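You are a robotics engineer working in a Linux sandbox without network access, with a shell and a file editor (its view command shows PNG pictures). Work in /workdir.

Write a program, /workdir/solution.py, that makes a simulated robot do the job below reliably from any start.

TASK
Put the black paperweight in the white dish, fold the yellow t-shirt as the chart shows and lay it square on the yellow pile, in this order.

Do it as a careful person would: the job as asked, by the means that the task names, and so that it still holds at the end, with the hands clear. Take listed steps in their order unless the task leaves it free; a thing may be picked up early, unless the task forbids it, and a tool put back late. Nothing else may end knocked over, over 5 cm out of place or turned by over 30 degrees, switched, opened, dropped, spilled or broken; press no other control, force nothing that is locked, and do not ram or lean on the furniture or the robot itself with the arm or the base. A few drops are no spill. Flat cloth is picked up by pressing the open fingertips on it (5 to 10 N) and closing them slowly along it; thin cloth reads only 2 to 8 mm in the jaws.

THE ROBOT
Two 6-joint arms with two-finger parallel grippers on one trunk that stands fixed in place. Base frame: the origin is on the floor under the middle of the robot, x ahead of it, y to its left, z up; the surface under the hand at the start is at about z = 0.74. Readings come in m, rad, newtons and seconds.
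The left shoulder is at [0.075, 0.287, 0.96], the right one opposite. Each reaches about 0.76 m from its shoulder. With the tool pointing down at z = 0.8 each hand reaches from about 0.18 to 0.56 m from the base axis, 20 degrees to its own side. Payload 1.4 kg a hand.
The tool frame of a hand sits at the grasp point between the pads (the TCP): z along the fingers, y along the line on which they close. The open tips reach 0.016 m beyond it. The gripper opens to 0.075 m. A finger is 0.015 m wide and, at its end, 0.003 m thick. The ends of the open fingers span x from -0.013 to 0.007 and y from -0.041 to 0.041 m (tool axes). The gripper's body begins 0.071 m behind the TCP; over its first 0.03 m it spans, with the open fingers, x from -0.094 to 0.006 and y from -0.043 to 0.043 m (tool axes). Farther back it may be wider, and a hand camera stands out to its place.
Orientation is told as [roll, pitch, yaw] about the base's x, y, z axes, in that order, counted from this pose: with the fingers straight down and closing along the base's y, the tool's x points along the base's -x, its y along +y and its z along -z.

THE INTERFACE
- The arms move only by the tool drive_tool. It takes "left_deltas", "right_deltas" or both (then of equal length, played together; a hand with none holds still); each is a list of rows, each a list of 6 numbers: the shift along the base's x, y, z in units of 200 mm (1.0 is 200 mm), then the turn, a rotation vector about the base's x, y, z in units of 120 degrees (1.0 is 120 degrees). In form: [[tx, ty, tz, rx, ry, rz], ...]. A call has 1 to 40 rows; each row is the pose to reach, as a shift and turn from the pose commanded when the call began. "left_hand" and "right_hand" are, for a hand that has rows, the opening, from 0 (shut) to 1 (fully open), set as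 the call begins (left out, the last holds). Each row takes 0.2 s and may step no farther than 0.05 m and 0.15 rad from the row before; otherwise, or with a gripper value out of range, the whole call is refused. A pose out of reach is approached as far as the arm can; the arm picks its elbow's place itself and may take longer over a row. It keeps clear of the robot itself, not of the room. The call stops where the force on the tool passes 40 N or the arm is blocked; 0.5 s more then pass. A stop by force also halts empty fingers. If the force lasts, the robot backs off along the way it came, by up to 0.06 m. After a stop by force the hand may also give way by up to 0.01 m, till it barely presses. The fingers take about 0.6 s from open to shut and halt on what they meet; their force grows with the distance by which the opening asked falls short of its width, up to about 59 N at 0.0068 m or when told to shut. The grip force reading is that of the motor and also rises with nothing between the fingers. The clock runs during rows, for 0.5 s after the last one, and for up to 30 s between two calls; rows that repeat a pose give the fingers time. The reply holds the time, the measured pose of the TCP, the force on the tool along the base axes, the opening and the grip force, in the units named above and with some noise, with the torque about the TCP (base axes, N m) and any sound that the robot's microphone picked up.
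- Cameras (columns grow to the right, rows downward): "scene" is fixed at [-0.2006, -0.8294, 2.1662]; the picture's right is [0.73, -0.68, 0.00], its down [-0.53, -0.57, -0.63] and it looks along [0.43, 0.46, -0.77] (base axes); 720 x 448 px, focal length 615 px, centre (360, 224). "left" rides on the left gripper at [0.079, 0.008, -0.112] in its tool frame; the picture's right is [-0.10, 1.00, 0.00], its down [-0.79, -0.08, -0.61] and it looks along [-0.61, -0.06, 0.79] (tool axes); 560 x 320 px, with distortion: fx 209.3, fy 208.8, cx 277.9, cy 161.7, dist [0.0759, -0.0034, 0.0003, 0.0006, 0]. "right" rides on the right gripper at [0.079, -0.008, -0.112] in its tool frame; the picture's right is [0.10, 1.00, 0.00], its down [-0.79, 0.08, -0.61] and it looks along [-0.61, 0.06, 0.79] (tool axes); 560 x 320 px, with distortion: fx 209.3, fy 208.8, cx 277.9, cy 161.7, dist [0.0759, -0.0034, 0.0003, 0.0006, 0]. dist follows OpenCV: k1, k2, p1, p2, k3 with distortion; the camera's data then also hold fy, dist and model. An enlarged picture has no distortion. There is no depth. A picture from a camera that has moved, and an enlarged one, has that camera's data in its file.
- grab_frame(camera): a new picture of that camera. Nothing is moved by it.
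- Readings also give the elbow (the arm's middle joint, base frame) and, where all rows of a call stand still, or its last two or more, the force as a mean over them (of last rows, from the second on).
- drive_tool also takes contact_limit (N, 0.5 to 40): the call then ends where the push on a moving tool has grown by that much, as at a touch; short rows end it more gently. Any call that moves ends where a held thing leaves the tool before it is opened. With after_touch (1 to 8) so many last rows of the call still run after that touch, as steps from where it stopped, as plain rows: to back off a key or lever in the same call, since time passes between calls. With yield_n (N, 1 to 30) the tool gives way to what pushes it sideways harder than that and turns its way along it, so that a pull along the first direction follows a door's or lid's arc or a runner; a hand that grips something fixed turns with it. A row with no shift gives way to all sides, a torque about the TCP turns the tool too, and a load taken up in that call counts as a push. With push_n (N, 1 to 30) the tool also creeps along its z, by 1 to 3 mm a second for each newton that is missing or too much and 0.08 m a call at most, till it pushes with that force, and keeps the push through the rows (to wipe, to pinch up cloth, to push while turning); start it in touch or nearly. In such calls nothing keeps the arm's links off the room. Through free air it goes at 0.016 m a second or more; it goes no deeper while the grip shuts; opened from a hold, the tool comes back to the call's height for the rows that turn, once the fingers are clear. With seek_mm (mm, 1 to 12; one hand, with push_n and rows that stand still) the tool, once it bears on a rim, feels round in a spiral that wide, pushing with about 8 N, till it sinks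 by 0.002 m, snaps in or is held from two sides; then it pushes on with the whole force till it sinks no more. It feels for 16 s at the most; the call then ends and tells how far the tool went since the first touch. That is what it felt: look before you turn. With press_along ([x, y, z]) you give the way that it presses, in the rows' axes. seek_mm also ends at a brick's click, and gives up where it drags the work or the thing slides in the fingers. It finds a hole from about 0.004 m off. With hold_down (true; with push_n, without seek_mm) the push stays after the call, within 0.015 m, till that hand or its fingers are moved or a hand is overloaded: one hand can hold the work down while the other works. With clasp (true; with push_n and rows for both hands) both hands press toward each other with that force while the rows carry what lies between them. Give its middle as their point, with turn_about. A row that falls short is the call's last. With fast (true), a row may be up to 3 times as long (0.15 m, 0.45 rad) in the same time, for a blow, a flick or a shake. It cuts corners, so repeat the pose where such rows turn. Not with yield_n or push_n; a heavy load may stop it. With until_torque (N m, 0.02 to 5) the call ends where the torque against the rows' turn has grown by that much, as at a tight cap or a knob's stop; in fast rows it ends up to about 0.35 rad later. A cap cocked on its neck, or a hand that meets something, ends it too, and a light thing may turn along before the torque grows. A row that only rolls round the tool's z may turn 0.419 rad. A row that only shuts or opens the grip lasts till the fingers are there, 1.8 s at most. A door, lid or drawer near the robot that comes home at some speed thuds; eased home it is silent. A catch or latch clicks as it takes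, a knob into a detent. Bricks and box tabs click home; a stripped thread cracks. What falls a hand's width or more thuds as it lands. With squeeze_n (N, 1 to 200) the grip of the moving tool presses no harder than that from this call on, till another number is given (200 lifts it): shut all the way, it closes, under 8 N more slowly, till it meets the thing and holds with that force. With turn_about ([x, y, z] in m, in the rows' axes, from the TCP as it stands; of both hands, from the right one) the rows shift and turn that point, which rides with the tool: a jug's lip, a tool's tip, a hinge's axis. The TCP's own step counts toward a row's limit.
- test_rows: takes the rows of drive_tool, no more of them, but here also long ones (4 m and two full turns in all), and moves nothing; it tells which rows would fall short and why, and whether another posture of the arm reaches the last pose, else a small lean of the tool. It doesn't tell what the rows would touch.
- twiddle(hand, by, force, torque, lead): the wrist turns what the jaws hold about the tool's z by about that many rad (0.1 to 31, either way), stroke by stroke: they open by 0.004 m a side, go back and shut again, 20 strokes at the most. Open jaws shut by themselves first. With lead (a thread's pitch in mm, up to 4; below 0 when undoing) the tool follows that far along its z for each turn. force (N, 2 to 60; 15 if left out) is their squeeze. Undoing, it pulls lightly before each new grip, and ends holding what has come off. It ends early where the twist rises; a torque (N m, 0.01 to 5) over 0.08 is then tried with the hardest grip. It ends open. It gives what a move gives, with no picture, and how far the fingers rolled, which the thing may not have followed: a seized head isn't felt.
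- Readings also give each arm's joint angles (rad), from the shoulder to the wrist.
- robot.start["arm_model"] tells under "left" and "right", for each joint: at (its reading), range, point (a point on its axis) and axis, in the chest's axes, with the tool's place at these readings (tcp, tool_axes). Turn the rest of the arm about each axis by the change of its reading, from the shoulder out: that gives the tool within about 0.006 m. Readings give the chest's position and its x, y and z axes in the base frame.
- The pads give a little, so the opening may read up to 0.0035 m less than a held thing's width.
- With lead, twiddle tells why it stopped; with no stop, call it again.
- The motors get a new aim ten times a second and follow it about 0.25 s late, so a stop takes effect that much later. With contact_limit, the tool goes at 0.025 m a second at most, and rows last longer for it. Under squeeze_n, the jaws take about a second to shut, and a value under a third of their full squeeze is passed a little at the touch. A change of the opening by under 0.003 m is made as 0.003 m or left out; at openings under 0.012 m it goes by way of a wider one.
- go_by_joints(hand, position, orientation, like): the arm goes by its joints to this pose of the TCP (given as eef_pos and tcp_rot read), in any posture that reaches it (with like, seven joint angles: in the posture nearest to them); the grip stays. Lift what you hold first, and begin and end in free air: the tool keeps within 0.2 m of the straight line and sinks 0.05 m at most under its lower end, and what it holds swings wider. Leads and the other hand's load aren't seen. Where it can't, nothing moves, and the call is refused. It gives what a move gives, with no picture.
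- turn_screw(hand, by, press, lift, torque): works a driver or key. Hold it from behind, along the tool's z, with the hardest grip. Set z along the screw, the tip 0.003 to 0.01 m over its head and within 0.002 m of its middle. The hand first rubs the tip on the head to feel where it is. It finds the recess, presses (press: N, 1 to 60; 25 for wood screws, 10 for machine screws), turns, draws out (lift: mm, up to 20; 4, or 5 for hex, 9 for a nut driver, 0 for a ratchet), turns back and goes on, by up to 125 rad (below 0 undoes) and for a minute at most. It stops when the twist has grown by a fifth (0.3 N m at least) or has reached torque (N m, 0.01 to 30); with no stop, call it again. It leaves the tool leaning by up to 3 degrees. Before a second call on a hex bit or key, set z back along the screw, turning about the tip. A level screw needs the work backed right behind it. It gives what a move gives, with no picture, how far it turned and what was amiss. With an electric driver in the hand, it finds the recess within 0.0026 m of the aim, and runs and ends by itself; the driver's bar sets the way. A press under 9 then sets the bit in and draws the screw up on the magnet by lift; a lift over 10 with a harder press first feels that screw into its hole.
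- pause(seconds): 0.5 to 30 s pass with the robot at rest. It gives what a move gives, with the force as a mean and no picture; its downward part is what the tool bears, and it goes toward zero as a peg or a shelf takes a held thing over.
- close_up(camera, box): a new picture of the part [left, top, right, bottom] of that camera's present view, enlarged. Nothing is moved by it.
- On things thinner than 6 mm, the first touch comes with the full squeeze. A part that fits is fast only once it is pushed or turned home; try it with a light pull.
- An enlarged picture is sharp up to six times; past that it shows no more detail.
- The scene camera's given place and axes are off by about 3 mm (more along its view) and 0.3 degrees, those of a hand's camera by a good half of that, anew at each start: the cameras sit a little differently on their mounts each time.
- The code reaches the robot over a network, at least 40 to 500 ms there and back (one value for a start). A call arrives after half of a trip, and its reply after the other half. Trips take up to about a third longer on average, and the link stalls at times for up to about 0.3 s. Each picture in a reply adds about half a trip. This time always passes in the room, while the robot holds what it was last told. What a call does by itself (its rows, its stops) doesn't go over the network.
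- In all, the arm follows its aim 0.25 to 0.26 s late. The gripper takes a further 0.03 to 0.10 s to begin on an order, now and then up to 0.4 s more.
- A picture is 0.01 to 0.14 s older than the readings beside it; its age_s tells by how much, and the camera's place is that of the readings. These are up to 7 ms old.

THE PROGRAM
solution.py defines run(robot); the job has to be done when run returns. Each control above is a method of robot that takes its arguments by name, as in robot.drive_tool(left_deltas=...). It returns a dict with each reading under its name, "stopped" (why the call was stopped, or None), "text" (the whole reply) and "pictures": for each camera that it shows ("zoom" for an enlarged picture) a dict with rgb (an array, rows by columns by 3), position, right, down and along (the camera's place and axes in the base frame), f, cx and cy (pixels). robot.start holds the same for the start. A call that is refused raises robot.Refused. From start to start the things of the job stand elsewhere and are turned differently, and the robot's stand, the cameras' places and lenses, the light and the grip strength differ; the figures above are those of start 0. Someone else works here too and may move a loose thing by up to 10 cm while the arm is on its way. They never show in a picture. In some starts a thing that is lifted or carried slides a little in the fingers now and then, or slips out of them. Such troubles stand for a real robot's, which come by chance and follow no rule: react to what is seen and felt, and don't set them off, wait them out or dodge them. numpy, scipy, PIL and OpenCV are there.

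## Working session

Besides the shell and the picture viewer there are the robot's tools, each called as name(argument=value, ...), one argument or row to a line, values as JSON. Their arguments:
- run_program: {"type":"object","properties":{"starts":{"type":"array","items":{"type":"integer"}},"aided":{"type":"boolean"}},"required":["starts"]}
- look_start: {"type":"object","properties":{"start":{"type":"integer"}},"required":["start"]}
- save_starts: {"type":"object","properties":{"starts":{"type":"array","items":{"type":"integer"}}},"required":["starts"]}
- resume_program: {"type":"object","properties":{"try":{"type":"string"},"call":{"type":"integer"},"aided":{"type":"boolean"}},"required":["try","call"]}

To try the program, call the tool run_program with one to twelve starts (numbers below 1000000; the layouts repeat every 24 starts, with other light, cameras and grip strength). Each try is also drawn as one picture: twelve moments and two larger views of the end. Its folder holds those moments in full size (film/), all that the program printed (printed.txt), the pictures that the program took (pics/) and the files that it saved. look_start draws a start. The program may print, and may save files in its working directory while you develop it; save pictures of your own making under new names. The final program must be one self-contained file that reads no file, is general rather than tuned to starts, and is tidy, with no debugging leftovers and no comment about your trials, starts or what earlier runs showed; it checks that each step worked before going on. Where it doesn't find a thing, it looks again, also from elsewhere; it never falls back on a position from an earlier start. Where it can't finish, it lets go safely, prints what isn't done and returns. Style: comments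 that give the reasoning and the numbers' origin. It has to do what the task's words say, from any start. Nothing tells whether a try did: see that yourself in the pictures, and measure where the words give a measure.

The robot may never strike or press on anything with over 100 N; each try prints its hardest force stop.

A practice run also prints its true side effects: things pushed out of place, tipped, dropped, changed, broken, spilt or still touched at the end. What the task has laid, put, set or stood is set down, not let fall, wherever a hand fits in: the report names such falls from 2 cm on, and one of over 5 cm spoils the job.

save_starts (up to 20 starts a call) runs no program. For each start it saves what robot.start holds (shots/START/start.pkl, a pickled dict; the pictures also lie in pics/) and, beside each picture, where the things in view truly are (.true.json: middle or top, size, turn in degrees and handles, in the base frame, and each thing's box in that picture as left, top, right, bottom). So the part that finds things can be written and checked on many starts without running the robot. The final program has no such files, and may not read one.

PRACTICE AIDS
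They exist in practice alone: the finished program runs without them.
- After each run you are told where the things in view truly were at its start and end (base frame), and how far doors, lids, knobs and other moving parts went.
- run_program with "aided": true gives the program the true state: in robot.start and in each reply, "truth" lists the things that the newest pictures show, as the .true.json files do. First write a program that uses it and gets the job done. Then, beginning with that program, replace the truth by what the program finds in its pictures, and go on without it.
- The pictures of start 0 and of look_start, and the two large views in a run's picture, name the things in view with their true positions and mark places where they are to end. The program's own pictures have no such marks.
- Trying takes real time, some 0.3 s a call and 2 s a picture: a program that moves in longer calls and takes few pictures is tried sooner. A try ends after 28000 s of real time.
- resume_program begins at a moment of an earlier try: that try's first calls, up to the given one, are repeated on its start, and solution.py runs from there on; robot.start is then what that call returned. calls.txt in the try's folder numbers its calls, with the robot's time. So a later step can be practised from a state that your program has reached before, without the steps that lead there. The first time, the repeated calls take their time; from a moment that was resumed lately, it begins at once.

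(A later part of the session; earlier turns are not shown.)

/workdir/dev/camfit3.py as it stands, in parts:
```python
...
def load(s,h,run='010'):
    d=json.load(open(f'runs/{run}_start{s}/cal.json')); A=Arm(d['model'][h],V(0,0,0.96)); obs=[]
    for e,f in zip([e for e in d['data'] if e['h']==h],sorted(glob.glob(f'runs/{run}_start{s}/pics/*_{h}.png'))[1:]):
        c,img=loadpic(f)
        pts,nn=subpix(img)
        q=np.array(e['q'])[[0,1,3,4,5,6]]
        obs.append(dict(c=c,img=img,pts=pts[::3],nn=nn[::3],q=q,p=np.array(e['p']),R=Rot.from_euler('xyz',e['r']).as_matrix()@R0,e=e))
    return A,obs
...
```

```bash
cd /workdir; cat dev/job2.py dev/job3.py
```

```text
# ---------------------------------------------------------------------------- handling cloth

def pinch(hands, grips, inward, opening):
    """Takes the cloth's edge that lies between the fingers. The inner finger stays on the
    cloth while the outer one slides in under the edge, so the hand moves inward by half
    the opening. Returns whether all hands hold cloth."""
    grips = hands.come_down(grips, 0.018, opening=opening, tag='low')  #T
    if not grips or hands.move({h: [grip, grip._replace(press=6)] for h, grip in grips.items()}, speed=0.06, tag='press'):  #T
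        return False
    for share in 0.5, 1:
        closing = {h: Pose(grip.tip + share * opening / 2 * inward, grip.axes, 6) for h, grip in grips.items()}
        if hands.move(closing, opening=(1 - share) * opening, speed=0.05, squeeze_n=30, rest=2 * (share == 1), tag='pinch'*(share==1)):  #T
            return False
    return holds_cloth(hands, grips)


def holds_cloth(hands, which):
    """Two layers read 0.0014 m and more; empty jaws read under 0.0002 m."""
    return all(hands.opening(hand) > 0.0006 for hand in which)


def let_go(hands, which, by=np.zeros(3), opening=0.025):
    """Opens while moving on by so much, which lays the gripped edge out flat, and rises."""
    hands.shift(which, by, opening=opening, speed=0.06)
    hands.shift(which, 0.06 * UP, speed=0.15)


def wipe(hands, paths, opening, press):
    """Draws the fingertips through the poses, pressing on the cloth."""
    hands.travel({hand: raised(path[0], 0.05) for hand, path in paths.items()}, opening=opening)
    hands.move({hand: [path[0]] + [pose._replace(press=press) for pose in path] + [path[-1], raised(path[-1], 0.05)]
                for hand, path in paths.items()}, speed=0.08, tag='wiped')  #T


# ---------------------------------------------------------------------------- sides and sleeves in

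# The chart's width is 0.18 m, the pile's 0.179 to 0.189. A fold bulges little past its line.
HALF_WIDTH = 0.092
CUFF_TOP, CUFF_FOOT = vec(*HALF_SHIRT[3]), vec(*HALF_SHIRT[2])
ALONG_CUFF = unit(CUFF_FOOT - CUFF_TOP)
INTO_SLEEVE = vec(-ALONG_CUFF[1], ALONG_CUFF[0])
CUFF_ANGLE = bearing(-ALONG_CUFF)
STRIP_HEIGHTS = TABLE + 0.003, TABLE + 0.006


def sleeve_hand(hands, shirt, side):
    """The hand with the shorter way to the farther end of the sleeve's path."""
    ends = [shirt(0.31, side * v) for v in (0.235, -0.03)]
    return min(SIDE, key=lambda hand: max(np.linalg.norm(end - hands.arm[hand].base) for end in ends))


def find_sleeve(hands, hand, shirt, side):
    """The frame of a flat shirt whose sleeve lies where this one does."""
    def sleeve(u, v):
        return (side * v > 0.172) | ((side * v > 0) & (u > 0.35))

    target = shirt(0.3, side * 0.19)
    for distance, turn in (0.27, 0), (0.33, 25), (0.33, -25):
        view = hands.look_at(hand, target, distance, hands.arm[hand].bearing(target) + turn)
        frame, share = refit(FLAT_SHIRT, shirt, [view], sleeve)
        dbg('sleeve',hand,round(share,2),(shirt.local(frame(0.31,side*0.23))-[0.31,side*0.23])*1e3,round(frame.yaw-shirt.yaw,1))  #D
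        if share > 0.5:
            return frame
    raise Trouble("a sleeve was not found lying flat")


def cuff_grip(hands, hand, sleeve, side):
    """The place on the cuff (u, v on the left half) and the pose to pinch it. Near the
    cuff's top the pull keeps the shoulder taut; lower down is easier to reach."""
    for along in np.arange(0.035, 0.09, 0.01):
        place = CUFF_TOP + along * ALONG_CUFF + 0.016 * INTO_SLEEVE
        with suppress(OutOfReach):
            pose = hands.level(hand, sleeve(*place * (1, side), 0.001), sleeve.yaw + side * CUFF_ANGLE)
            dbg('along',round(along,3),'tilt',np.degrees(np.arccos(-pose.axes[2,2])).round())  #D
            return place, touching(pose)
    raise OutOfReach("a cuff is out of reach")


def fold_side(hands, shirt, side, line):
    """Draws the sleeve over to its mirror image about the line; the side follows it."""
    hand, mirror, opening = sleeve_hand(hands, shirt, side), vec(1, side), 0.03
    hands.park(LEFT if hand == RIGHT else RIGHT)
    for _ in range(3):
        sleeve = find_sleeve(hands, hand, shirt, side)
        place, grip = cuff_grip(hands, hand, sleeve, side)
        if pinch(hands, {hand: grip}, sleeve(*INTO_SLEEVE * mirror) - sleeve.origin, opening):
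            break
        let_go(hands, [hand], opening=opening)
    else:
        raise Trouble("a cuff could not be pinched")
    place = place + INTO_SLEEVE * opening / 2
    start, radius = shirt.local(sleeve(*place * mirror)) * mirror, place[1] - line
    # The bend takes up 0.005 m. Ending 0.011 m nearer the collar draws the hem's end in as far.
    end = vec(place[0] + P['end'], line - radius + 0.005)
    # The second sleeve lands on the first.
    landing = 0.014 + 0.002 * side
    path = []
    # A low arc peels the side over; a high one would lift the body and drag it along.
    for share, arch, rise in (0.1, 0.3, 0.4), (0.3, 0.6, 0.8), (0.5, 0.68, 1), (0.7, 0.52, 1), (0.9, 0.2, 1), (1, 0, 1):
        tip = shirt(*(start + share * (end - start)) * mirror, 0.001 + P['sarc'] * arch * radius + rise * landing)
        yaw = shirt.yaw + side * CUFF_ANGLE * (1 - 2 * share)
        try:
            path.append(touching(hands.level(hand, tip, yaw)))
        except OutOfReach:
            path.append(touching(hands.leaning(hand, tip, tool_axes(yaw, 30))))
    hands.move({hand: path}, speed=0.12, tag='over')  #T
    let_go(hands, [hand], 0.035 * (shirt(*INTO_SLEEVE * (-1, side)) - shirt.origin))


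def view_of(hands, frame, u, v=0.0):
    """A view of all the shirt's length, from over (u, v)."""
    return hands.look_at(LEFT, frame(u, v), 0.38, (frame.yaw + 90) % 180 - 180, -12)


def collar(u, v):
    return (np.abs(v) < 0.07) & (u > 0.4)


STATIONS = np.array([0.025, 0.07, 0.12, 0.17, 0.22, 0.27, 0.32, 0.37])


def side_edges(edges, frame, side):
    """How far from the middle the folded edge lies at each of the stations."""
    return np.array([0.11 + edges.beyond(frame, u, side * 0.11, side * 90, gate=0.07) for u in STATIONS])


def fold_sides(hands, shirt):
    fold_side(hands, shirt, -1, P['line'])
    hands.park(RIGHT)
    views = [view_of(hands, shirt, 0.22, v) for v in (-0.01, 0.13)]
    shirt, share = refit(FLAT_SHIRT, shirt, views, lambda u, v: v > -0.04)
    right = side_edges(Edges(views[:1], STRIP_HEIGHTS), shirt, -1)
    dbg('right edge',(right*1e3).round(),round(share,2)); hands.draw('a',views[0],shirt)  #D
    fold_side(hands, shirt, 1, P['line'])
    return shirt


def locate_strip(hands, strip):
    """The frame of the shirt with both sides in: from the hem's middle toward the neck."""
    for v in 0, -0.04, 0.04:
        view = view_of(hands, strip, 0.22, v)
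        top, share = refit(FLAT_SHIRT, strip, [view], collar)
        edges = Edges([view], STRIP_HEIGHTS)
        left, right = (side_edges(edges, strip, side) for side in (1, -1))
        seen = np.isfinite(left + right)
        hem = edges.beyond(strip, 0, 0, 180, length=0.12)
        dbg('strip',(left*1e3).round(),(right*1e3).round(),((left+right)*1e3).round(),round(share,2),round(hem,3))  #D
        if share > 0.5 and seen.sum() > 3 and np.isfinite(hem):
            slope, middle = np.polyfit(STATIONS[seen], (left - right)[seen] / 2, 1)
            strip = Frame(*strip(-hem, middle)[:2], strip.yaw + np.degrees(slope))
            dbg('neck',strip.local(top(0.434,0))*1e3); hands.draw('b',view,strip)  #D
            return strip
    raise Trouble("the shirt was not found with its sides folded in")


# ---------------------------------------------------------------------------- hem up to collar

NECK = HALF_SHIRT[-1][0]
# Nearer than this to the robot's stand, the wrists do not fit in over the hem.
HEM_PLACE = 0.226
# The hands hold the hem 0.02 m from its corners, leaning apart so that their bodies clear.
HEM_SPREAD, HEM_TILT = 0.078, 20


def make_room_at_hem(hands, strip):
    """Slides the shirt forward by its neck till the hem is clear of the robot's stand."""
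    for _ in range(3):
        way = HEM_PLACE - strip.origin[0]
        if way < 0.008:
            return strip
        end = strip(0.41 + way, 0, 0.002)
        pose = touching(hands.level(LEFT, end, (hands.arm[LEFT].bearing(end) + strip.yaw) / 2))
        wipe(hands, {LEFT: [Pose(pose.tip - way * strip.u, pose.axes), pose]}, FULL_OPENING, 4)
        strip = locate_strip(hands, Frame(*strip(way, 0)[:2], strip.yaw))
    raise Trouble("the hem is too near the robot to be taken")


def hem_poses(hands, frame, u, height, spread):
    return {hand: hands.leaning(hand, frame(u, spread[hand], height), tool_axes(frame.yaw - side * 90, HEM_TILT))
            for hand, side in SIDE.items()}


def take_hem(hands, strip, opening):
    """Pinches the hem near both corners, each hand going by what its own camera sees."""
    hands.travel(hem_poses(hands, strip, 0.03, 0.1, {h: side * HEM_SPREAD for h, side in SIDE.items()}), opening=FULL_OPENING, rest=2)
    grips = {}
    for hand, side in SIDE.items():
        view = hands.look(hand)
        edges = Edges([view], STRIP_HEIGHTS)
        hem = -np.nan_to_num(edges.beyond(strip, 0, side * 0.06, 180, gate=0.03))
        dbg('hem',hand,round(hem,3)); hands.top('hem',[view],strip,u=(-0.05,0.15),v=(-0.13,0.13),marks=[[(0,0.092),(0.43,0.092),(0.43,-0.092),(0,-0.092)]])  #D
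        place = strip(hem + opening / 2, side * HEM_SPREAD, 0.002)
        grips[hand] = touching(hands.level(hand, place, strip.yaw - side * 90, HEM_TILT))
    return pinch(hands, grips, strip.u, opening)


def fold_hem(hands, strip):
    opening = 0.032
    for _ in range(3):
        if take_hem(hands, strip, opening):
            break
        let_go(hands, SIDE, -0.02 * strip.u, opening)
        hands.park(RIGHT)
        strip = locate_strip(hands, strip)
    else:
        raise Trouble("the hem could not be pinched")

    spread = {hand: strip.local(hands.where(hand).tip)[1] + side * P.get('taut',0.003) for hand, side in SIDE.items()}
    dbg('spread',spread)  #D

    def carry(frame, waypoints):
        poses = [hem_poses(hands, frame, u, height, spread) for u, height in waypoints]
        hands.move({hand: [pose[hand] for pose in poses] for hand in SIDE}, speed=0.12, rest=1, tag='hem')  #T

    # Lifting the hem draws the shirt nearer, which brings the collar into reach.
    under = 0.26 - strip.origin[0]
    carry(strip, [(opening, 0.03), (under, 0.12), (under, P['hh'])])
    strip = Frame(*strip(under + 0.312 - NECK, 0)[:2], strip.yaw)
    for waypoints in [(0.22, 0.187), (0.3, 0.14)], [(0.36, 0.085)]:
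        carry(strip, waypoints)
        views = [hands.look(hand) for hand in SIDE]
        for w in views: f,s=refit(FLAT_SHIRT, strip, [w], collar); dbg('collar',w.arm.name,strip.local(f(NECK,0))*1e3,round(f.yaw-strip.yaw,1),round(s,2))  #D
        seen, share = refit(FLAT_SHIRT, strip, views, collar)
        dbg('neck',seen(NECK,0),round(share,2))  #D
        if share > 0.4:
            strip = Frame(*(seen(NECK, 0) - NECK * strip.u)[:2], strip.yaw)
    carry(strip, [(P['hend'], 0.036)])
    let_go(hands, SIDE, 0.035 * strip.u)
    return Frame(*strip(0.215, 0)[:2], strip.yaw)
```

```bash
cd /workdir; cat dev/job4.py dev/dbg.py dev/e25.py dev/e26.py dev/build.py
```

```text
# ---------------------------------------------------------------------------- over, onto the pile

PACKAGE_HEIGHTS = TABLE + 0.008, TABLE + 0.016
OVER_PILE = PILE_TOP - TABLE


def locate_package(hands, package):
    """The frame of the shirt with its hem up: from the fold's middle toward the neck."""
    strip = Frame(*package(-0.215, 0)[:2], package.yaw)
    for v in 0, -0.03, 0.03:
        view = view_of(hands, strip, 0.33, v)
        top, share = refit(FLAT_SHIRT, strip, [view], collar, (0.05, 0.03, 0.015, 0.006, 0.004))
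        frame = Frame(*(top(NECK, 0) - NECK * strip.u)[:2], strip.yaw)
        edges = Edges([view], PACKAGE_HEIGHTS)
        stations = np.array([0.245, 0.28, 0.32, 0.36, 0.39])
        left, right = (np.array([HALF_WIDTH + edges.beyond(frame, u, side * HALF_WIDTH, side * 90) for u in stations])
                       for side in (1, -1))
        folds = np.array([0.21 - edges.beyond(frame, 0.21, v, 180, gate=0.06) for v in (-0.055, 0, 0.055)])
        dbg('package',(left*1e3).round(),(right*1e3).round(),((left+right)*1e3).round(),'fold',(folds*1e3).round(),round(share,2)); hands.top('pk',[view],frame,u=(0.17,0.49),v=(-0.14,0.14),z=0.012,marks=[[(0.21,0.092),(0.434,0.092),(0.434,-0.092),(0.21,-0.092)]])  #D
        seen = np.isfinite(left + right)
        if seen.sum() > 2 and np.isfinite(folds[1]):
            slope, middle = np.polyfit(stations[seen] - folds[1], (left - right)[seen] / 2, 1)
            return Frame(*frame(folds[1], middle)[:2], frame.yaw + np.degrees(slope))
    raise Trouble("the folded shirt was not found")


def locate_pile(hands):
    pile = first(piles(right_side(hands)), "pile")
    for _ in range(3):
        view = hands.look_at(RIGHT, pile(0, -0.005, 0.035), 0.39, pile.yaw + 90, -12)
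        pile, before = find_pile(view, pile.origin, 0.13), pile
        if pile is None:
            break
        if np.linalg.norm(pile.origin - before.origin) < 0.02:
            return pile
    raise Trouble("the pile was not found")


def spin(hands, package, pile):
    """Turns the folded shirt half round on the table, under the left hand's open fingertips.
    Tipped over from there toward the robot, it lies the same way as the pile."""
    start, end = package(0.11, 0, 0.005), vec(0.4, max(0.05, pile.origin[1] + 0.27), TABLE + 0.005)
    # The cloth lags the fingers by about 7 degrees.
    turn = 187 + package.yaw - pile.yaw
    middle = (hands.arm[LEFT].bearing(start) + hands.arm[LEFT].bearing(end)) / 2
    path = [hands.leaning(LEFT, start + min(1, 2 * share) * (end - start), tool_axes(middle + (0.5 - share) * turn))
            for share in np.linspace(0, 1, 7)]
    wipe(hands, {LEFT: path}, FULL_OPENING, 3)
    return Frame(*(end + 0.11 * pile.u)[:2], pile.yaw + 180)


def fold_poses(hands, frame, u, height, spread):
    """Both hands on the fold. The left one leans far over, as it has far to reach."""
    return {hand: hands.leaning(hand, frame(u, spread[hand], height), tool_axes(frame.yaw + yaw, tilt))
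            for hand, (yaw, tilt) in FOLD_GRIP.items()}


FOLD_GRIP = {LEFT: (-90, 35), RIGHT: (78, 7.5)}


def turn_onto_pile(hands, package, pile):
    opening = P['top']
    edge = Frame(*package.origin[:2], package.yaw - 180)
    grips = {hand: touching(hands.level(hand, edge(-P['tc'], SIDE[hand] * P['fs'], 0.003), edge.yaw + yaw, tilt))
             for hand, (yaw, tilt) in FOLD_GRIP.items()}
    hands.travel({hand: raised(grip, 0.08) for hand, grip in grips.items()}, opening=opening)
    if not pinch(hands, grips, -edge.u, opening):
        raise Trouble("the fold could not be pinched")
    spread = {hand: edge.local(hands.where(hand).tip)[1] + side * P.get('taut2', 0.004) for hand, side in SIDE.items()}
    dbg('spread',spread)  #D

    def carry(frame, waypoints, speed):
        poses = [fold_poses(hands, frame, u, height, spread) for u, height in waypoints]
        hands.move({hand: [pose[hand] for pose in poses] for hand in SIDE}, speed=speed, rest=1, tag='carry')  #T

    carry(edge, [(-0.05, 0.06), (-0.09, 0.15), (-0.1, OVER_PILE + 0.21)], 0.12)
    hands.zoom(edge(-0.1,0,0.15),0.2)  #D
    carry(pile, [(0.125, OVER_PILE + 0.21)], 0.15)
    hands.zoom(pile(0.05,0,0.15),0.2)  #D
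    carry(pile, [(u, OVER_PILE + height) for u, height in P['lay']], 0.1)
    let_go(hands, SIDE, -P['ft'] * pile.u, 0.04)


def smooth(hands, pile):
    """Spreads the chest with opening fingers, and pats down the fold's springy corners."""
    pose = touching(hands.level(RIGHT, pile(0.055, 0, OVER_PILE + 0.012), pile.yaw))
    hands.travel({RIGHT: raised(pose, 0.05)}, opening=0.015)
    hands.move({RIGHT: pose._replace(press=1)}, speed=0.06)
    hands.move({RIGHT: pose._replace(press=1)}, opening=0.06, rest=2)
    hands.move({RIGHT: raised(pose, 0.05)}, speed=0.1)
    hands.verdict('spread')  #D
    for v in 0.07, -0.07:
        tip = pile(-0.085, v, OVER_PILE + 0.012)
        # Near the robot's stand, the wrist has to stay ahead of the tips.
        pose = Pose(tip, lean(180, np.clip((0.235 - tip[0]) * 400, 0, 15)) @ tool_axes(pile.yaw - 90))
        hands.travel({RIGHT: raised(pose, 0.05)}, opening=0.02)
        hands.move({RIGHT: [pose._replace(press=8), raised(pose, 0.05)]}, speed=0.06)

# ---- development helpers
import time, json, pickle
np.set_printoptions(precision=4, suppress=True, linewidth=190)
KEYS = __KEYS__
CAL = __CAL__
LOG=open('log.txt','a')
def dbg(*a): print('   ',*[np.round(x,3 if np.nanmax(np.abs(x),initial=0)<1.5 else 0) if isinstance(x,np.ndarray) else x for x in a],file=LOG,flush=True)
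class Dbg(Hands):
    def __init__(s, robot):
        if CAL: robot.start.setdefault('arm_model',CAL['model']); robot.start.setdefault('chest position',[0,0,0.96])
        super().__init__(robot); s.n=0; s.pics=True; s.t0=time.time(); s.scene=robot.start.get('pictures',{}).get('scene'); s.tr={}; s.note(robot.start)
        p=np.r_[robot.start['left_eef_pos'],robot.start['right_eef_pos']]
        s.start=min(KEYS,key=lambda k:np.linalg.norm(p-KEYS[k]))
        if CAL:
            s.start=CAL['start']; s.scene=None; json.dump(CAL,open('cal.json','w'))
            for h in SIDE:
                s.arm[h].error=np.array(CAL['error'][h]); p=np.array(s.state[h+'_eef_pos']); r=list(s.state[h+'_tcp_rot'])
                s.start_from_reading(h)
                s.call('go_by_joints',hand=h,position=p.tolist(),orientation=r,like=list(s.state[h+'_joint angles']))
            s.n=0
    def note(s,r):
        for o in r.get('truth',[]):
            if o['name']=='folded yellow t-shirt' and o['centre'][2]<0.76: continue
            s.tr[o['name']]=o
    def say(s,*a): print(*a,file=LOG,flush=True)
    def call(s, control, **kw):
        r=super().call(control,**kw); s.n+=1; s.note(r)
        if r.get('stopped'): s.say(f'   !![{s.n}] STOP',str(r['stopped'])[:200])
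        for l in r['text'].split('\n'):
            if 'reach' in l or 'sound' in l or 'hear' in l or 'left the' in l: s.say(f'   !![{s.n}]',l[:260])
        return r
    def move(s, paths, tag='', **kw):
        r=super().move(paths,**kw)
        far=any(np.linalg.norm(s.where(h).tip-s.goal[h].tip)>0.016 for h in paths)
        if tag or far: s.say(f"[{s.n}] {tag or 'FAR':6} t={s.state['time']:.0f} w={time.time()-s.t0:.0f} "+' | '.join(f"{h[0]} {s.where(h).tip.round(3)} e={((s.where(h).tip-s.goal[h].tip)*1e3).round().astype(int)} {np.degrees(np.linalg.norm(turn_between(s.where(h).axes,s.goal[h].axes))):.0f}d F={np.round(s.state[h+'_wrist_force']).astype(int)} o={s.opening(h)*1e3:.1f}" for h in paths))
        return r
    def look(s,h):
        pic=s.call('grab_frame',camera=h)['pictures'][h]; a=(pic,s.angles(h),*s.reading(h))
        pickle.dump(dict(pic={k:(np.array(v) if hasattr(v,'shape') else v) for k,v in dict(pic).items()},q=a[1],tcp=a[2],tool=a[3],h=h,error=s.arm[h].error,truth=dict(s.tr),model=s.robot.start['arm_model'][h]),open(f'{s.n:03d}_{h}.pkl','wb'))
        return View(pic,s.arm[h],*a[1:])
    def surveyed(s,S,n):
        json.dump(dict(model=s.robot.start['arm_model'],error={h:s.arm[h].error.tolist() for h in SIDE},S=[*S.origin[:2],S.yaw]),open('cal.json','w'))
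        if 'yellow t-shirt' in s.tr: T=s.true_shirt(); s.say('shirt',np.r_[(S.origin-T.origin)[:2]*1e3,S.yaw-T.yaw].round(1),n)
    def things(s):
        if s.tr: s.say('    T',*[np.round(s.tr[n]['centre'],3) if n in s.tr else None for n in ('black paperweight','white dish','folded yellow t-shirt')])
    def shirt(s):
        if not s.robot.start.get('truth'): return
        s.call('grab_frame',camera='scene'); t=s.tr['yellow t-shirt']
        s.say('    TS neck',np.round(t['neck'],3),'own',np.round(t['own_corners'],3)[:,:2].tolist(),'top',t['top_z'])
    def side_cam(s,Q):
        s.aim_at=Q(0,0,0.07); s.travel({LEFT:s.leaning(LEFT,Q(0.0,0.2,0.11),tool_axes(-92,62))},opening=0.075)
    def snap(s,name,h=LEFT,half=0.17):
        tip,tool=s.where(h)[:2]; c=tip+tool@vec(0.082,0.008*SIDE[h],-0.128); d=tool.T@(s.aim_at-c); sg=SIDE[h]
        R=np.array([[-0.10*sg,1,0],[-0.79,-0.08*sg,-0.61],[-0.61,-0.06*sg,0.79]]); d=R@d; u,v,w=278+209*d[0]/d[2],162+209*d[1]/d[2],209*half/d[2]
        s.save(name,s.call('close_up',camera=h,box=[int(max(0,u-w)),int(max(0,v-w*4/7)),int(min(560,u+w)),int(min(320,v+w*4/7))])['pictures']['zoom']['rgb'][::-1,::-1])
    def verdict(s,name=''):
        if not s.robot.start.get('truth'): return
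        s.call('grab_frame',camera='scene'); t=s.tr['yellow t-shirt']; p=s.tr['folded yellow t-shirt']; Q=Frame(*p['centre'][:2],p['yaw']+90)
        c=Q.local(np.array(t['corners']))*1e3; c=c[np.argsort(np.arctan2(c[:,1],c[:,0]))]
        s.say('VERDICT',name,'corners',c.round().astype(int).tolist(),'neck',(Q.local(t['neck'])*1e3).round(),'own',(Q.local(np.array(t['own_corners']))*1e3).round().astype(int).tolist(),'top',round((t['top_z']-0.782)*1e3))
    def pile_view(s,Q):
        w=s.look_at(RIGHT, Q(0, -0.005, 0.035), 0.39, Q.yaw + 90, -12); s.top('pile',[w],Q,u=(-0.15,0.15),v=(-0.13,0.13),z=0.06,marks=[PILE.corners])
    def mark(s,name,F):
        s.say(f'MARK {name} call {s.n}'); c=json.load(open('cal.json')); c[name]=[*F.origin[:2],F.yaw]; json.dump(c,open('cal.json','w'))
    def zoom(s, p, half=0.15):
        if s.scene is None: s.scene = s.call('grab_frame',camera='scene')['pictures']['scene']
        c = s.scene
        d = np.array(p)-c['position']; z = d@c['along']
        u = c['cx']+c['f']*(d@c['right'])/z; v = c['cy']+c['f']*(d@c['down'])/z; w = c['f']*half/z
        try: s.save('z',s.call('close_up', camera='scene', box=[int(max(0,u-w*1.3)), int(max(0,v-w)), int(min(720,u+w*1.3)), int(min(448,v+w))])['pictures']['zoom']['rgb'])
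        except Exception as e: s.say('zoom',e)
    def tips(s,h,name=None):
        p=s.call('close_up',camera=h,box=[170,60,390,200])['pictures']['zoom']
        if name: s.save(name,p['rgb'])
    def save(s,name,rgb): cv2.imwrite(f'{s.n:03d}_{name}.png',np.clip(rgb*min(2.5,max(1,215/np.percentile(rgb,97))),0,255).astype(np.uint8)[...,::-1])
    def true_shirt(s):
        c=np.array(s.tr['yellow t-shirt']['own_corners']); o=(c[0]+c[1])/2; return Frame(o[0],o[1],bearing((c[2]+c[3])/2-o))
    def draw(s,name,w,S): s.top(name,[w],S,marks=[[(0,0.091),(0.43,0.091),(0.43,-0.091),(0,-0.091)]],u=(-0.03,0.47),v=(-0.125,0.125))
    def top(s,name,views,F,u=(-0.05,0.5),v=(-0.28,0.28),z=0.005,marks=()):
        U,W=np.meshgrid(np.arange(u[1],u[0],-0.001),np.arange(v[1],v[0],-0.001),indexing='ij')
        P=F.origin+U[...,None]*F.u+W[...,None]*F.v+z*UP; out=[]
        for w in views:
            im=np.clip(sample(w.rgb,w.pixels(P)),0,255).astype(np.uint8)
            for m in marks: cv2.polylines(im,[np.array([((v[1]-b)*1e3,(u[1]-a)*1e3) for a,b in m]).round().astype(np.int32)],True,(200,0,0),1)
            out.append(im)
        s.save(name,np.hstack(out))
P=dict(end=0.011,sarc=0.42,line=0.092,sp=4,hh=0.19,hend=0.392,top=0.045,tc=0.016,ft=0.02,fs=0.07,lay=[(0.125,0.195),(0.085,0.18),(0.035,0.145),(-0.015,0.10),(-0.055,0.055),(-0.08,0.028)])

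def main(robot):
    b=Dbg(robot); S=survey(b); b.park(LEFT); put_weight_in_dish(b); b.things(); b.mark('shirt',S)
    S=draw_nearer(b,S); b.mark('shirt',S); S=fold_sides(b,S); S=locate_strip(b,S); S=make_room_at_hem(b,S); b.shirt(); b.mark('strip',S)
    S=fold_hem(b,S); b.shirt(); b.park(RIGHT); F=locate_package(b,S); b.park(LEFT); Q=locate_pile(b); b.mark('pack',F); b.mark('pile',Q)
    turn_onto_pile(b,F,Q); b.verdict('laid'); b.pile_view(Q); b.mark('laid',Q)
    smooth(b,Q); b.verdict('end'); b.snap('end',half=0.15); b.pile_view(Q); b.mark('done',Q)

def main(robot):
    b=Dbg(robot); F=Frame(*CAL['pack']); Q=Frame(*CAL['pile']); b.shirt()
    F=spin(b,F,Q); F=locate_package(b,F); dbg('yaw',F.yaw); b.shirt(); b.mark('spun',F)
    turn_onto_pile(b,F,Q); b.verdict('laid'); b.side_cam(Q); b.snap('laid',half=0.15); b.pile_view(Q); b.mark('laid',Q)
import sys,glob,pickle,os,json
K={}
for d in glob.glob('/workdir/shots/*/start.pkl'):
    st=pickle.load(open(d,'rb')); K[int(d.split('/')[-2])]=list(st['left_eef_pos'])+list(st['right_eef_pos'])
names=[a for a in sys.argv[1:] if not a.startswith('@')]; cal=[a[1:] for a in sys.argv[1:] if a.startswith('@')]
C=dict(json.load(open(f'/workdir/runs/{cal[0]}/cal.json')),start=int(cal[0].split('start')[1])) if cal else None
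s=''.join(open(f'/workdir/dev/{n}.py').read() for n in names).replace('__KEYS__',repr(K)).replace('__CAL__',repr(C))
if 'def main(' in s: s+='''
def run(robot):
    try: main(robot)
    except Exception:
        import traceback; open('log.txt','a').write('CRASH '+traceback.format_exc())
'''
compile(s,'solution.py','exec'); open('/workdir/solution.py','w').write(s)
```

```bash
cd /workdir; ls runs | tail -20; cat runs/041_start4/log.txt; ls runs/041_start4; cat dev/grid.py dev/sh.py dev/off.py
```

```text
032_start3
032_start30
032_start31
032_start32
032_start33
032_start4
032_start5
033_start5
033_start7
034_start7
035_start7
036_start7
037_start7
038_start2
038_start3
038_start4
038_start5
039_start7
040_start7
041_start4
    TS neck [0.578 0.101 0.742] own [[0.571, 0.045], [0.549, 0.167], [0.511, 0.04], [0.495, 0.095]] top 0.787
[4] wiped  t=186 w=165 l [0.403 0.053 0.793] e=[ 3  3 -2] 1d F=[ 0  0 -2] o=75.0
    package [85. 84. 86. 88. 88.] [nan nan nan nan nan] [nan nan nan nan nan] fold [223. 223. 225.] 1.0
    package [83. 83. 85. 87. 88.] [ 95.  98. 103. 106. 106.] [178. 181. 188. 193. 194.] fold [223. 222. 224.] 1.0
    yaw 180.67884610857476
    TS neck [0.305 0.049 0.742] own [[0.314, 0.105], [0.329, -0.012], [0.373, 0.109], [0.389, 0.052]] top 0.784
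MARK spun call 9
[11] low    t=198 w=184 l [0.497 0.12  0.776] e=[-1  0  0] 0d F=[0 0 1] o=45.3 | r [ 0.507 -0.004  0.781] e=[5 2 8] 3d F=[-2  0  2] o=45.0
[13] press  t=200 w=204 l [0.498 0.122 0.751] e=[-2  1  3] 0d F=[ 0  0 10] o=45.3 | r [ 0.495 -0.012  0.75 ] e=[-2 -5  5] 0d F=[-2 -2 10] o=45.0
[15] pinch  t=204 w=238 l [0.487 0.118 0.753] e=[10 -2  5] 2d F=[3 0 6] o=6.2 | r [ 0.481 -0.009  0.751] e=[ 7 -2  6] 1d F=[4 2 8] o=6.8
    spread {'left': np.float64(0.06541755770649181), 'right': np.float64(-0.06977051306778377)}
[16] carry  t=207 w=270 l [0.416 0.12  0.992] e=[ 1 -1  0] 0d F=[ 1  0 -2] o=6.5 | r [ 0.418 -0.014  0.991] e=[ 2  0 -1] 0d F=[ 0 -1 -2] o=6.8
[19] carry  t=212 w=308 l [ 0.473 -0.235  0.988] e=[-4  0 -4] 1d F=[-5  5 -2] o=6.5 | r [ 0.48  -0.367  0.989] e=[-2  3 -3] 1d F=[-3  0 -3] o=6.8
[21] carry  t=217 w=356 l [ 0.278 -0.243  0.812] e=[ 6 -1  2] 1d F=[ 4 -4  1] o=6.2 | r [ 0.278 -0.373  0.811] e=[1 4 1] 1d F=[3 0 0] o=6.8
VERDICT laid corners [[-112, -77], [77, -118], [118, 67], [-84, 92]] neck [108. -33.] own [[82, 32], [43, -67], [58, 6], [39, -31]] top 39
MARK laid call 28
006_left.pkl
006_pk.png
008_left.pkl
008_pk.png
018_z.png
020_z.png
026_laid.png
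028_pile.png
028_right.pkl
cal.json
calls.txt
film
film.png
log.txt
pics
printed.txt
solution.py
import sys,glob,cv2,numpy as np,os
# usage: grid.py run 'pattern' height [starts...]  : one row per start
run,pat,H=sys.argv[1],sys.argv[2].split(','),int(sys.argv[3]); W=1900
ds=[f'/workdir/runs/{run}_start{s}' for s in sys.argv[4:]] or sorted(glob.glob(f'/workdir/runs/{run}_*'))
ims=[]
for d in ds:
    for f in sorted(sum((glob.glob(d+'/'+p) for p in pat),[])):
        im=cv2.imread(f); s=H/im.shape[0]; im=cv2.resize(im,None,fx=s,fy=s,interpolation=cv2.INTER_AREA)[:H]
        t=d.split('start')[-1]+':'+os.path.basename(f)[:-4]
        cv2.putText(im,t,(3,14),0,0.5,(255,255,255),3);cv2.putText(im,t,(3,14),0,0.5,(0,0,200),1); ims.append(im)
rows=[];cur=[]
for im in ims:
    if sum(i.shape[1] for i in cur)+im.shape[1]>W: rows.append(cur);cur=[]
    cur.append(im)
rows.append(cur); w=max(sum(i.shape[1] for i in r) for r in rows); out=np.zeros((H*len(rows),w,3),np.uint8)
for k,r in enumerate(rows):
    x=0
    for im in r: out[k*H:k*H+im.shape[0],x:x+im.shape[1]]=im; x+=im.shape[1]
cv2.imwrite('/tmp/sheet.png',out); print(out.shape,len(ims))
import cv2,glob,numpy as np,sys
# usage: sh.py rundir height pat1,pat2 [slice]
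d='/workdir/runs/'+sys.argv[1]; H=int(sys.argv[2]); fs=sum((sorted(glob.glob(d+'/'+p)) for p in sys.argv[3].split(',')),[])
if len(sys.argv)>4: fs=eval('fs['+sys.argv[4]+']')
rows=[[]]
for f in fs:
    im=cv2.imread(f); im=cv2.resize(im,(im.shape[1]*H//im.shape[0],H),interpolation=cv2.INTER_AREA if H<im.shape[0] else cv2.INTER_CUBIC)
    cv2.putText(im,f.split('/')[-1][:-4],(3,14),0,0.5,(0,0,220),1)
    if sum(i.shape[1] for i in rows[-1])+im.shape[1]>1700: rows.append([])
    rows[-1].append(im)
rows=[np.hstack(r) for r in rows]; w=max(r.shape[1] for r in rows)
cv2.imwrite('/tmp/sheet.png',np.vstack([np.pad(r,((0,0),(0,w-r.shape[1]),(0,0))) for r in rows]))
import sys,json,glob,pickle,time
sys.path.insert(0,'/workdir/dev')
from core import *
np.set_printoptions(precision=4, suppress=True, linewidth=170)
def truth(s,name):
    for c in ('scene','left','right'):
        r=[o for o in json.load(open(f'/workdir/shots/{s}/pics/000_{c}.true.json'))['things'] if o['name']==name]
        if r: return max(r,key=lambda o:o.get('centre',[0,0,0])[2])
def true_shirt(T):
    c=np.array(T['own_corners']); o=(c[0]+c[1])/2; return Frame(o[0],o[1],bearing((c[2]+c[3])/2-o))
def loadpic(f):
    c={k:(np.array(v) if isinstance(v,list) else v) for k,v in json.load(open(f[:-4]+'.json')).items()}; c['rgb']=cv2.imread(f)[...,::-1].copy(); return c
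def views010(s):
    d=json.load(open(f'/workdir/runs/010_start{s}/cal.json')); V={}
    for h in SIDE:
        A=Arm(h,d['model'][h],vec(0,0,0.96)); V[h]=[]
        for e,f in zip([e for e in d['data'] if e['h']==h],sorted(glob.glob(f'/workdir/runs/010_start{s}/pics/*_{h}.png'))[1:]):
            V[h].append(View(loadpic(f),A,np.array(e['q'])[A.joints],np.array(e['p']),Rotation.from_euler('xyz',e['r']).as_matrix()@FINGERS_DOWN))
    return V
def run_arms(d):
    c=json.load(open(f'{d}/cal.json')); A={h:Arm(h,c['model'][h],vec(0,0,0.96)) for h in SIDE}; return A,c
def view_from(d,f,h=None):
    """rebuild a View of a saved picture of run d"""
    h=h or f[:-4].split('_')[-1]; s=int(d.split('start')[-1]); A,c=run_arms(d); arm=A[h]
    p0=loadpic(f'{d}/pics/000_{h}.png'); pic=loadpic(f)
    tcp0,tool0,_=arm.read_pose(arm.zero); R=lambda p:np.c_[p['right'],p['down'],p['along']]
    tool=Rotation.from_matrix(R(pic)@(tool0.T@R(p0)).T).as_matrix(); tcp=pic['position']-tool@tool0.T@(p0['position']-tcp0)
    q,m=arm.solve(Pose(tcp+tool@TIP,tool),arm.mid); arm.error=np.array(c['error'][h])
    return View(pic,arm,q,tcp,tool),Frame(*c['S'])
def show_edges(w,F,shape=None,u=(-0.05,0.5),v=(-0.32,0.32),z=0.003,heights=SHIRT_HEIGHTS,extra=()):
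    U,W=np.meshgrid(np.arange(u[1],u[0],-0.001),np.arange(v[1],v[0],-0.001),indexing='ij')
    im=np.clip(sample(w.rgb,w.pixels(F.origin+U[...,None]*F.u+W[...,None]*F.v+z*UP)),0,255).astype(np.uint8)[...,::-1].copy()
    px=lambda L:np.c_[(v[1]-L[:,1])*1e3,(u[1]-L[:,0])*1e3].round().astype(np.int32)
    if shape is not None: cv2.polylines(im,[px(shape.corners)],True,(0,0,255),1)
    for G in extra: cv2.polylines(im,[px(F.local(np.array([G(*c) for c in shape.corners])))],True,(0,160,0),1)
    p,n,_=w.outline(*heights)
    for a,b_ in zip(px(F.local(p)),px(F.local(p+0.006*n))): cv2.line(im,tuple(map(int,a)),tuple(map(int,b_)),(255,0,0),1)
    return im

def load_view(f):
    d=pickle.load(open(f,'rb')); A=Arm(d['h'],d['model'],vec(0,0,0.96)); A.error=d['error'].copy(); w=View(d['pic'],A,d['q'],d['tcp'],d['tool']); w.truth=d['truth']; w.read=d['tcp'],d['tool']; return w
```

```bash
cd /workdir; cat runs/038_start4/log.txt | cut -c1-230; echo ------; cat runs/038_start3/log.txt | cut -c1-230 | sed -n 25,70p
```

```text
shirt [-0.8 -2.7  0.5] [347, 281, 277, 388, 291, 302, 320, 281]
    dish [ 0.564 -0.34   0.744] 0.082
    dish [ 0.572 -0.338  0.744] 0.1
    weight None 0.012
    pile [ 0.357 -0.303] 1.5 1.0
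    weight [ 0.341 -0.304  0.782] 0.0061
    T [ 0.335 -0.295  0.794] [ 0.564 -0.333  0.748] [ 0.353 -0.298  0.771]
    weight [ 0.344 -0.3    0.782] 0.0049
[23] grip   t=42 w=53 r [ 0.349 -0.301  0.787] e=[-1 -2 -2] 1d F=[1 0 1] o=44.6
[25] carry  t=46 w=61 r [ 0.58  -0.336  0.81 ] e=[7 2 6] 1d F=[-1  0  0] o=44.6
    dish [ 0.57  -0.338  0.744] 0.058
[29] put    t=51 w=72 r [ 0.571 -0.337  0.749] e=[-6  3 -2] 1d F=[2 0 5] o=44.6
    T [ 0.559 -0.33   0.756] [ 0.564 -0.333  0.748] [ 0.353 -0.298  0.771]
    dish [ 0.572 -0.338  0.744] 0.098
    weight [ 0.569 -0.334  0.744] 0.0038
    T [ 0.559 -0.33   0.756] [ 0.564 -0.333  0.748] [ 0.353 -0.298  0.771]
MARK shirt call 33
MARK shirt call 33
    sleeve right 1.0 [ 3. -1.] -0.7
    along 0.035 tilt 7.0
[37] low    t=64 w=89 r [ 0.552 -0.143  0.779] e=[4 3 9] 3d F=[ 1 -1  1] o=29.8
[39] press  t=67 w=96 r [ 0.54  -0.148  0.744] e=[-3  0  2] 1d F=[-4 -1  9] o=29.8
[41] pinch  t=70 w=121 r [ 0.543 -0.14   0.74 ] e=[-8 -5 -2] 1d F=[-6 -3  6] o=3.7
[42] over   t=74 w=159 r [0.56  0.117 0.762] e=[ 2 -4  3] 1d F=[-4 -4  2] o=3.4
    right edge [ 99.  95.  92.  90.  91.  92.  96. 100.] 0.85
    sleeve left 0.82 [1. 2.] 1.1
    along 0.035 tilt 0.0
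[53] low    t=98 w=210 l [0.527 0.328 0.77 ] e=[-2 -2  1] 0d F=[-2 -1  2] o=30.4
[55] press  t=101 w=218 l [0.528 0.332 0.742] e=[-2 -1  1] 0d F=[-2 -1  8] o=30.4
[57] pinch  t=104 w=250 l [0.531 0.325 0.742] e=[-8  5  1] 2d F=[-5  1  8] o=3.7
[58] over   t=108 w=283 l [0.568 0.07  0.761] e=[-4  2  2] 1d F=[-2  2  1] o=3.7
    strip [79. 82. 84. 84. 84. 84. 86. nan] [ 97.  94.  94.  96.  98. 101. 106. 109.] [176. 175. 179. 180. 182. 184. 192.  nan] 1.0 -0.004
    neck [429.   6.]
    TS neck [0.658 0.107 0.742] own [[0.24, 0.002], [0.241, 0.154], [0.591, 0.044], [0.575, 0.1]] top 0.769
MARK strip call 63
    hem left 0.002
    hem right -0.0
[67] low    t=124 w=332 l [0.242 0.144 0.771] e=[-2  2 -2] 1d F=[0 1 2] o=32.2 | r [ 0.25  -0.003  0.77 ] e=[-1 -4 -2] 1d F=[0 0 1] o=31.9
[69] press  t=127 w=357 l [0.241 0.143 0.746] e=[-4  5  1] 1d F=[-2  1 17] o=31.9 | r [0.252 0.001 0.746] e=[ 1 -4  2] 1d F=[-1  0 10] o=31.9
[71] pinch  t=130 w=402 l [0.256 0.142 0.746] e=[-5  2  2] 2d F=[-3  2 15] o=4.0 | r [0.263 0.002 0.745] e=[-5 -3  1] 1d F=[-3 -2 11] o=4.0
    spread {'left': np.float64(0.07368732540241893), 'right': np.float64(-0.07251199346330842)}
[72] hem    t=133 w=435 l [0.255 0.144 0.932] e=[ 0 -1  2] 1d F=[ 0  0 -2] o=4.0 | r [ 0.264 -0.     0.93 ] e=[-1  1  0] 1d F=[ 0  0 -2] o=4.0
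[73] hem    t=136 w=458 l [0.43  0.157 0.876] e=[-3  0 -4] 1d F=[-2  0 -1] o=4.0 | r [0.441 0.012 0.88 ] e=[-1  1  0] 0d F=[-5 -3 -1] o=4.0
    collar left [439.   7.] -0.9 1.0
    collar right [442.   6.] -0.9 1.0
    neck [0.578 0.099 0.74 ] 1.0
[76] hem    t=138 w=483 l [0.494 0.166 0.823] e=[-5 -1 -2] 1d F=[-4  1  0] o=4.0 | r [0.506 0.022 0.826] e=[-3  1  1] 1d F=[-5 -2  0] o=4.0
    collar left [432.   1.] -1.5 1.0
    collar right [438.   2.] -0.7 1.0
    neck [0.579 0.1   0.74 ] 1.0
[79] hem    t=141 w=509 l [0.529 0.167 0.775] e=[-3 -3 -1] 1d F=[-5 -1  1] o=4.0 | r [0.537 0.027 0.778] e=[-4  2  2] 1d F=[-4 -2  2] o=4.0
    TS neck [0.578 0.101 0.742] own [[0.571, 0.045], [0.549, 0.167], [0.511, 0.04], [0.495, 0.095]] top 0.787
    package [84. 86. 88. 89. nan] [ 96.  96.  99. 101. 102.] [180. 183. 187. 190.  nan] fold [224. 221. 224.] 1.0
    pile [ 0.357 -0.303] 1.8 1.0
    pile [ 0.355 -0.305] 2.0 1.0
MARK pack call 90
MARK pile call 90
[92] low    t=172 w=565 r [0.387 0.091 0.78 ] e=[4 4 8] 3d F=[ 0 -1  2] o=45.3
[94] press  t=174 w=578 r [0.379 0.082 0.747] e=[ 0 -1  3] 0d F=[-2 -2  8] o=45.3
[96] pinch  t=178 w=607 r [0.399 0.087 0.75 ] e=[-3  2  6] 3d F=[ 0  1 11] o=4.3
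[97] hang   t=181 w=641 r [0.472 0.086 0.998] e=[ -5  -1 -12] 2d F=[-1  0 -1] o=4.7
[99] turned t=190 w=708 r [ 0.543 -0.297  1.009] e=[-1  1 -3] 1d F=[-6  1 -3] o=4.3
[101] lay    t=200 w=787 r [ 0.276 -0.308  0.811] e=[1 0 1] 1d F=[3 1 0] o=4.3
VERDICT laid corners [[-90, -74], [99, -75], [100, 92], [-95, 84]] neck [ 88. -25.] own [[102, 74], [85, -43], [48, 55], [41, -5]] top 51
MARK laid call 108
VERDICT spread corners [[-91, -74], [101, -78], [98, 96], [-96, 84]] neck [ 94. -21.] own [[102, 74], [85, -48], [46, 57], [41, -5]] top 50
VERDICT end corners [[-106, -79], [97, -86], [96, 98], [-96, 86]] neck [ 95. -20.] own [[102, 74], [84, -50], [46, 57], [41, -4]] top 38
MARK done call 121
------
[47] put    t=80 w=113 r [ 0.625 -0.184  0.756] e=[-6 -3  5] 1d F=[-4 -1  5] o=43.9
    T [ 0.616 -0.179  0.756] [ 0.624 -0.179  0.748] [ 0.36  -0.282  0.771]
    dish [ 0.624 -0.186  0.744] 0.109
    weight [ 0.619 -0.186  0.744] 0.0026
    T [ 0.616 -0.179  0.756] [ 0.624 -0.179  0.748] [ 0.36  -0.282  0.771]
MARK shirt call 51
MARK shirt call 51
    sleeve left 1.0 [ 4. -1.] 0.5
    along 0.035 tilt 25.0
[55] low    t=94 w=132 l [ 0.532 -0.065  0.773] e=[0 3 1] 0d F=[-2  2  1] o=30.3
[57] press  t=97 w=142 l [ 0.533 -0.07   0.747] e=[0 0 3] 0d F=[ 2 -1 10] o=30.3
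[59] pinch  t=100 w=168 l [ 0.538 -0.067  0.749] e=[-3 -9  5] 2d F=[-2  0  6] o=2.3
[60] over   t=104 w=206 l [0.548 0.195 0.756] e=[-1 -1  2] 0d F=[-3  0  2] o=2.2
    right edge [119. 114. 108. 105.  99.  91.  86.  82.] 0.73
    sleeve left 0.85 [-1.  3.] -1.8
    along 0.035 tilt 0.0
[71] low    t=126 w=260 l [0.523 0.411 0.772] e=[0 0 3] 0d F=[ 1 -1  1] o=30.0
[73] press  t=129 w=268 l [0.523 0.411 0.742] e=[0 2 1] 0d F=[ 2  2 10] o=30.0
[75] pinch  t=132 w=293 l [0.525 0.405 0.742] e=[-6  8  1] 2d F=[-6  0  7] o=3.8
[76] over   t=136 w=329 l [0.553 0.151 0.757] e=[-4  4 -2] 2d F=[3 0 1] o=3.8
    strip [80. 82. 81. 79. 76. 72. 69. 66.] [118. 115. 110. 111. 109. 109. 111. 112.] [198. 197. 191. 189. 185. 181. 180. 178.] 0.99 -0.003
    neck [418.  -4.]
[82] slid   t=151 w=389 l [0.642 0.157 0.788] e=[-1 -2 -8] 1d F=[-1 -1 -2] o=74.9
    strip [nan 98. 96. 94. 91. 89. nan nan] [100.  97.  94.  95.  93.  92.  94.  94.] [ nan 195. 190. 189. 184. 181.  nan  nan] 1.0 0.01
    neck [427.  -6.]
[86] slid   t=165 w=417 l [0.639 0.155 0.785] e=[ -4  -1 -10] 1d F=[ 0  0 -1] o=74.9
    strip [nan 96. 95. 92. 90. 88. 86. nan] [100.  98.  96.  97.  95.  93.  94.  94.] [ nan 194. 191. 189. 185. 181. 180.  nan] 1.0 0.006
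    neck [430.  -4.]
    TS neck [0.655 0.154 0.742] own [[0.216, 0.08], [0.239, 0.25], [0.572, 0.099], [0.567, 0.165]] top 0.769
MARK strip call 89
    hem left 0.006
    hem right -0.005
[93] low    t=178 w=443 l [0.239 0.227 0.77 ] e=[-4  2 -2] 1d F=[0 2 1] o=34.9 | r [0.231 0.08  0.772] e=[ 0 -4 -1] 1d F=[ 0 -1  1] o=35.9
[95] press  t=180 w=466 l [0.242 0.226 0.749] e=[-4  2  4] 2d F=[-3  2 25] o=31.6 | r [0.231 0.087 0.747] e=[ 0 -3  3] 1d F=[ 1 -1 11] o=31.8
[97] pinch  t=183 w=492 l [0.26  0.226 0.749] e=[-3  2  4] 2d F=[-3  1 21] o=3.8 | r [0.241 0.089 0.748] e=[-6  0  3] 1d F=[-2 -3  9] o=2.2
    spread {'left': np.float64(0.07372235795455949), 'right': np.float64(-0.06958642727331067)}
[98] hem    t=186 w=516 l [0.261 0.23  0.931] e=[0 1 1] 1d F=[-1 -1 -2] o=4.1 | r [0.258 0.088 0.928] e=[-1  2 -2] 1d F=[ 0  0 -1] o=2.5
[99] hem    t=189 w=539 l [0.436 0.226 0.878] e=[-2 -1 -2] 0d F=[-4  0  0] o=4.1 | r [0.436 0.08  0.879] e=[-1 -3 -1] 1d F=[-5 -3 -1] o=2.5
    collar left [438.  -1.] -3.2 1.0
    collar right [438.  -2.] -3.3 1.0
    neck [0.576 0.151 0.74 ] 1.0
[102] hem    t=191 w=559 l [0.501 0.223 0.822] e=[-1 -2 -3] 0d F=[-5  1  0] o=4.1 | r [0.5   0.079 0.825] e=[-1 -3  0] 1d F=[-3 -1  0] o=2.5
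    collar left [434.   1.] -3.6 1.0
    collar right [437.   2.] -3.1 1.0
    neck [0.578 0.152 0.74 ] 1.0
[105] hem    t=194 w=578 l [0.534 0.225 0.775] e=[-2 -1 -1] 0d F=[-6  0  1] o=4.1 | r [0.532 0.083 0.779] e=[-3  0  3] 1d F=[-6 -3  2] o=2.4
```

```bash
cd /workdir; python3 dev/sh.py 041_start4 400 '008_pk.png,018_z.png,020_z.png,026_laid.png,028_pile.png'; cat runs/041_start4/printed.txt | head -30; python3 - <<'E'
import json
t=json.load(open('/workdir/shots/4/pics/000_scene.true.json'))
for o in t['things']: print(json.dumps(o)[:700])
print([k for k in t])
E
```

```text
{"name": "black paperweight", "centre": [0.335, -0.295, 0.794], "size": [0.046, 0.046, 0.024], "yaw": -90.0, "tilt": 0, "foot_top_z": [0.782, 0.806], "box": [370, 309, 404, 345]}
{"name": "tee dish", "top": [0.564, -0.333, 0.744], "size": [0.092, 0.082], "yaw": -71.0}
{"name": "yellow t-shirt", "centre": [0.447, 0.089, 0.742], "corners": [[0.217, -0.08, 0.742], [0.564, -0.163, 0.743], [0.56, 0.342, 0.743], [0.214, 0.253, 0.742]], "top_z": 0.748, "own_corners": [[0.217, -0.08, 0.742], [0.214, 0.253, 0.742], [0.56, 0.342, 0.743], [0.564, -0.163, 0.743]], "lies_open": 1.0, "neck": [0.65, 0.091, 0.742], "box": [111, 145, 413, 300]}
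{"name": "folded yellow t-shirt", "centre": [0.353, -0.298, 0.771], "size": [0.189, 0.229, 0.021], "yaw": -89.0, "tilt": 0, "foot_top_z": [0.761, 0.782], "box": [303, 271, 486, 413]}
{"name": "folded yellow t-shirt", "centre": [0.352, -0.295, 0.75], "size": [0.189, 0.229, 0.021], "yaw": -91.0, "tilt": 0, "foot_top_z": [0.738, 0.762], "box": [298, 341, 479, 424]}
{"name": "white dish", "centre": [0.564, -0.333, 0.748], "size": [0.1, 0.09, 0.016], "yaw": -71.0, "tilt": 0, "foot_top_z": [0.74, 0.756], "box": [460, 254, 534, 308]}
{"name": "folding chart", "centre": [0.762, -0.267, 0.873], "size": [0.42, 0.193, 0.265], "yaw": -91.0, "tilt": 0, "foot_top_z": [0.74, 1.005], "box": [404, 37, 700, 293]}
['time_s', 'things']
```

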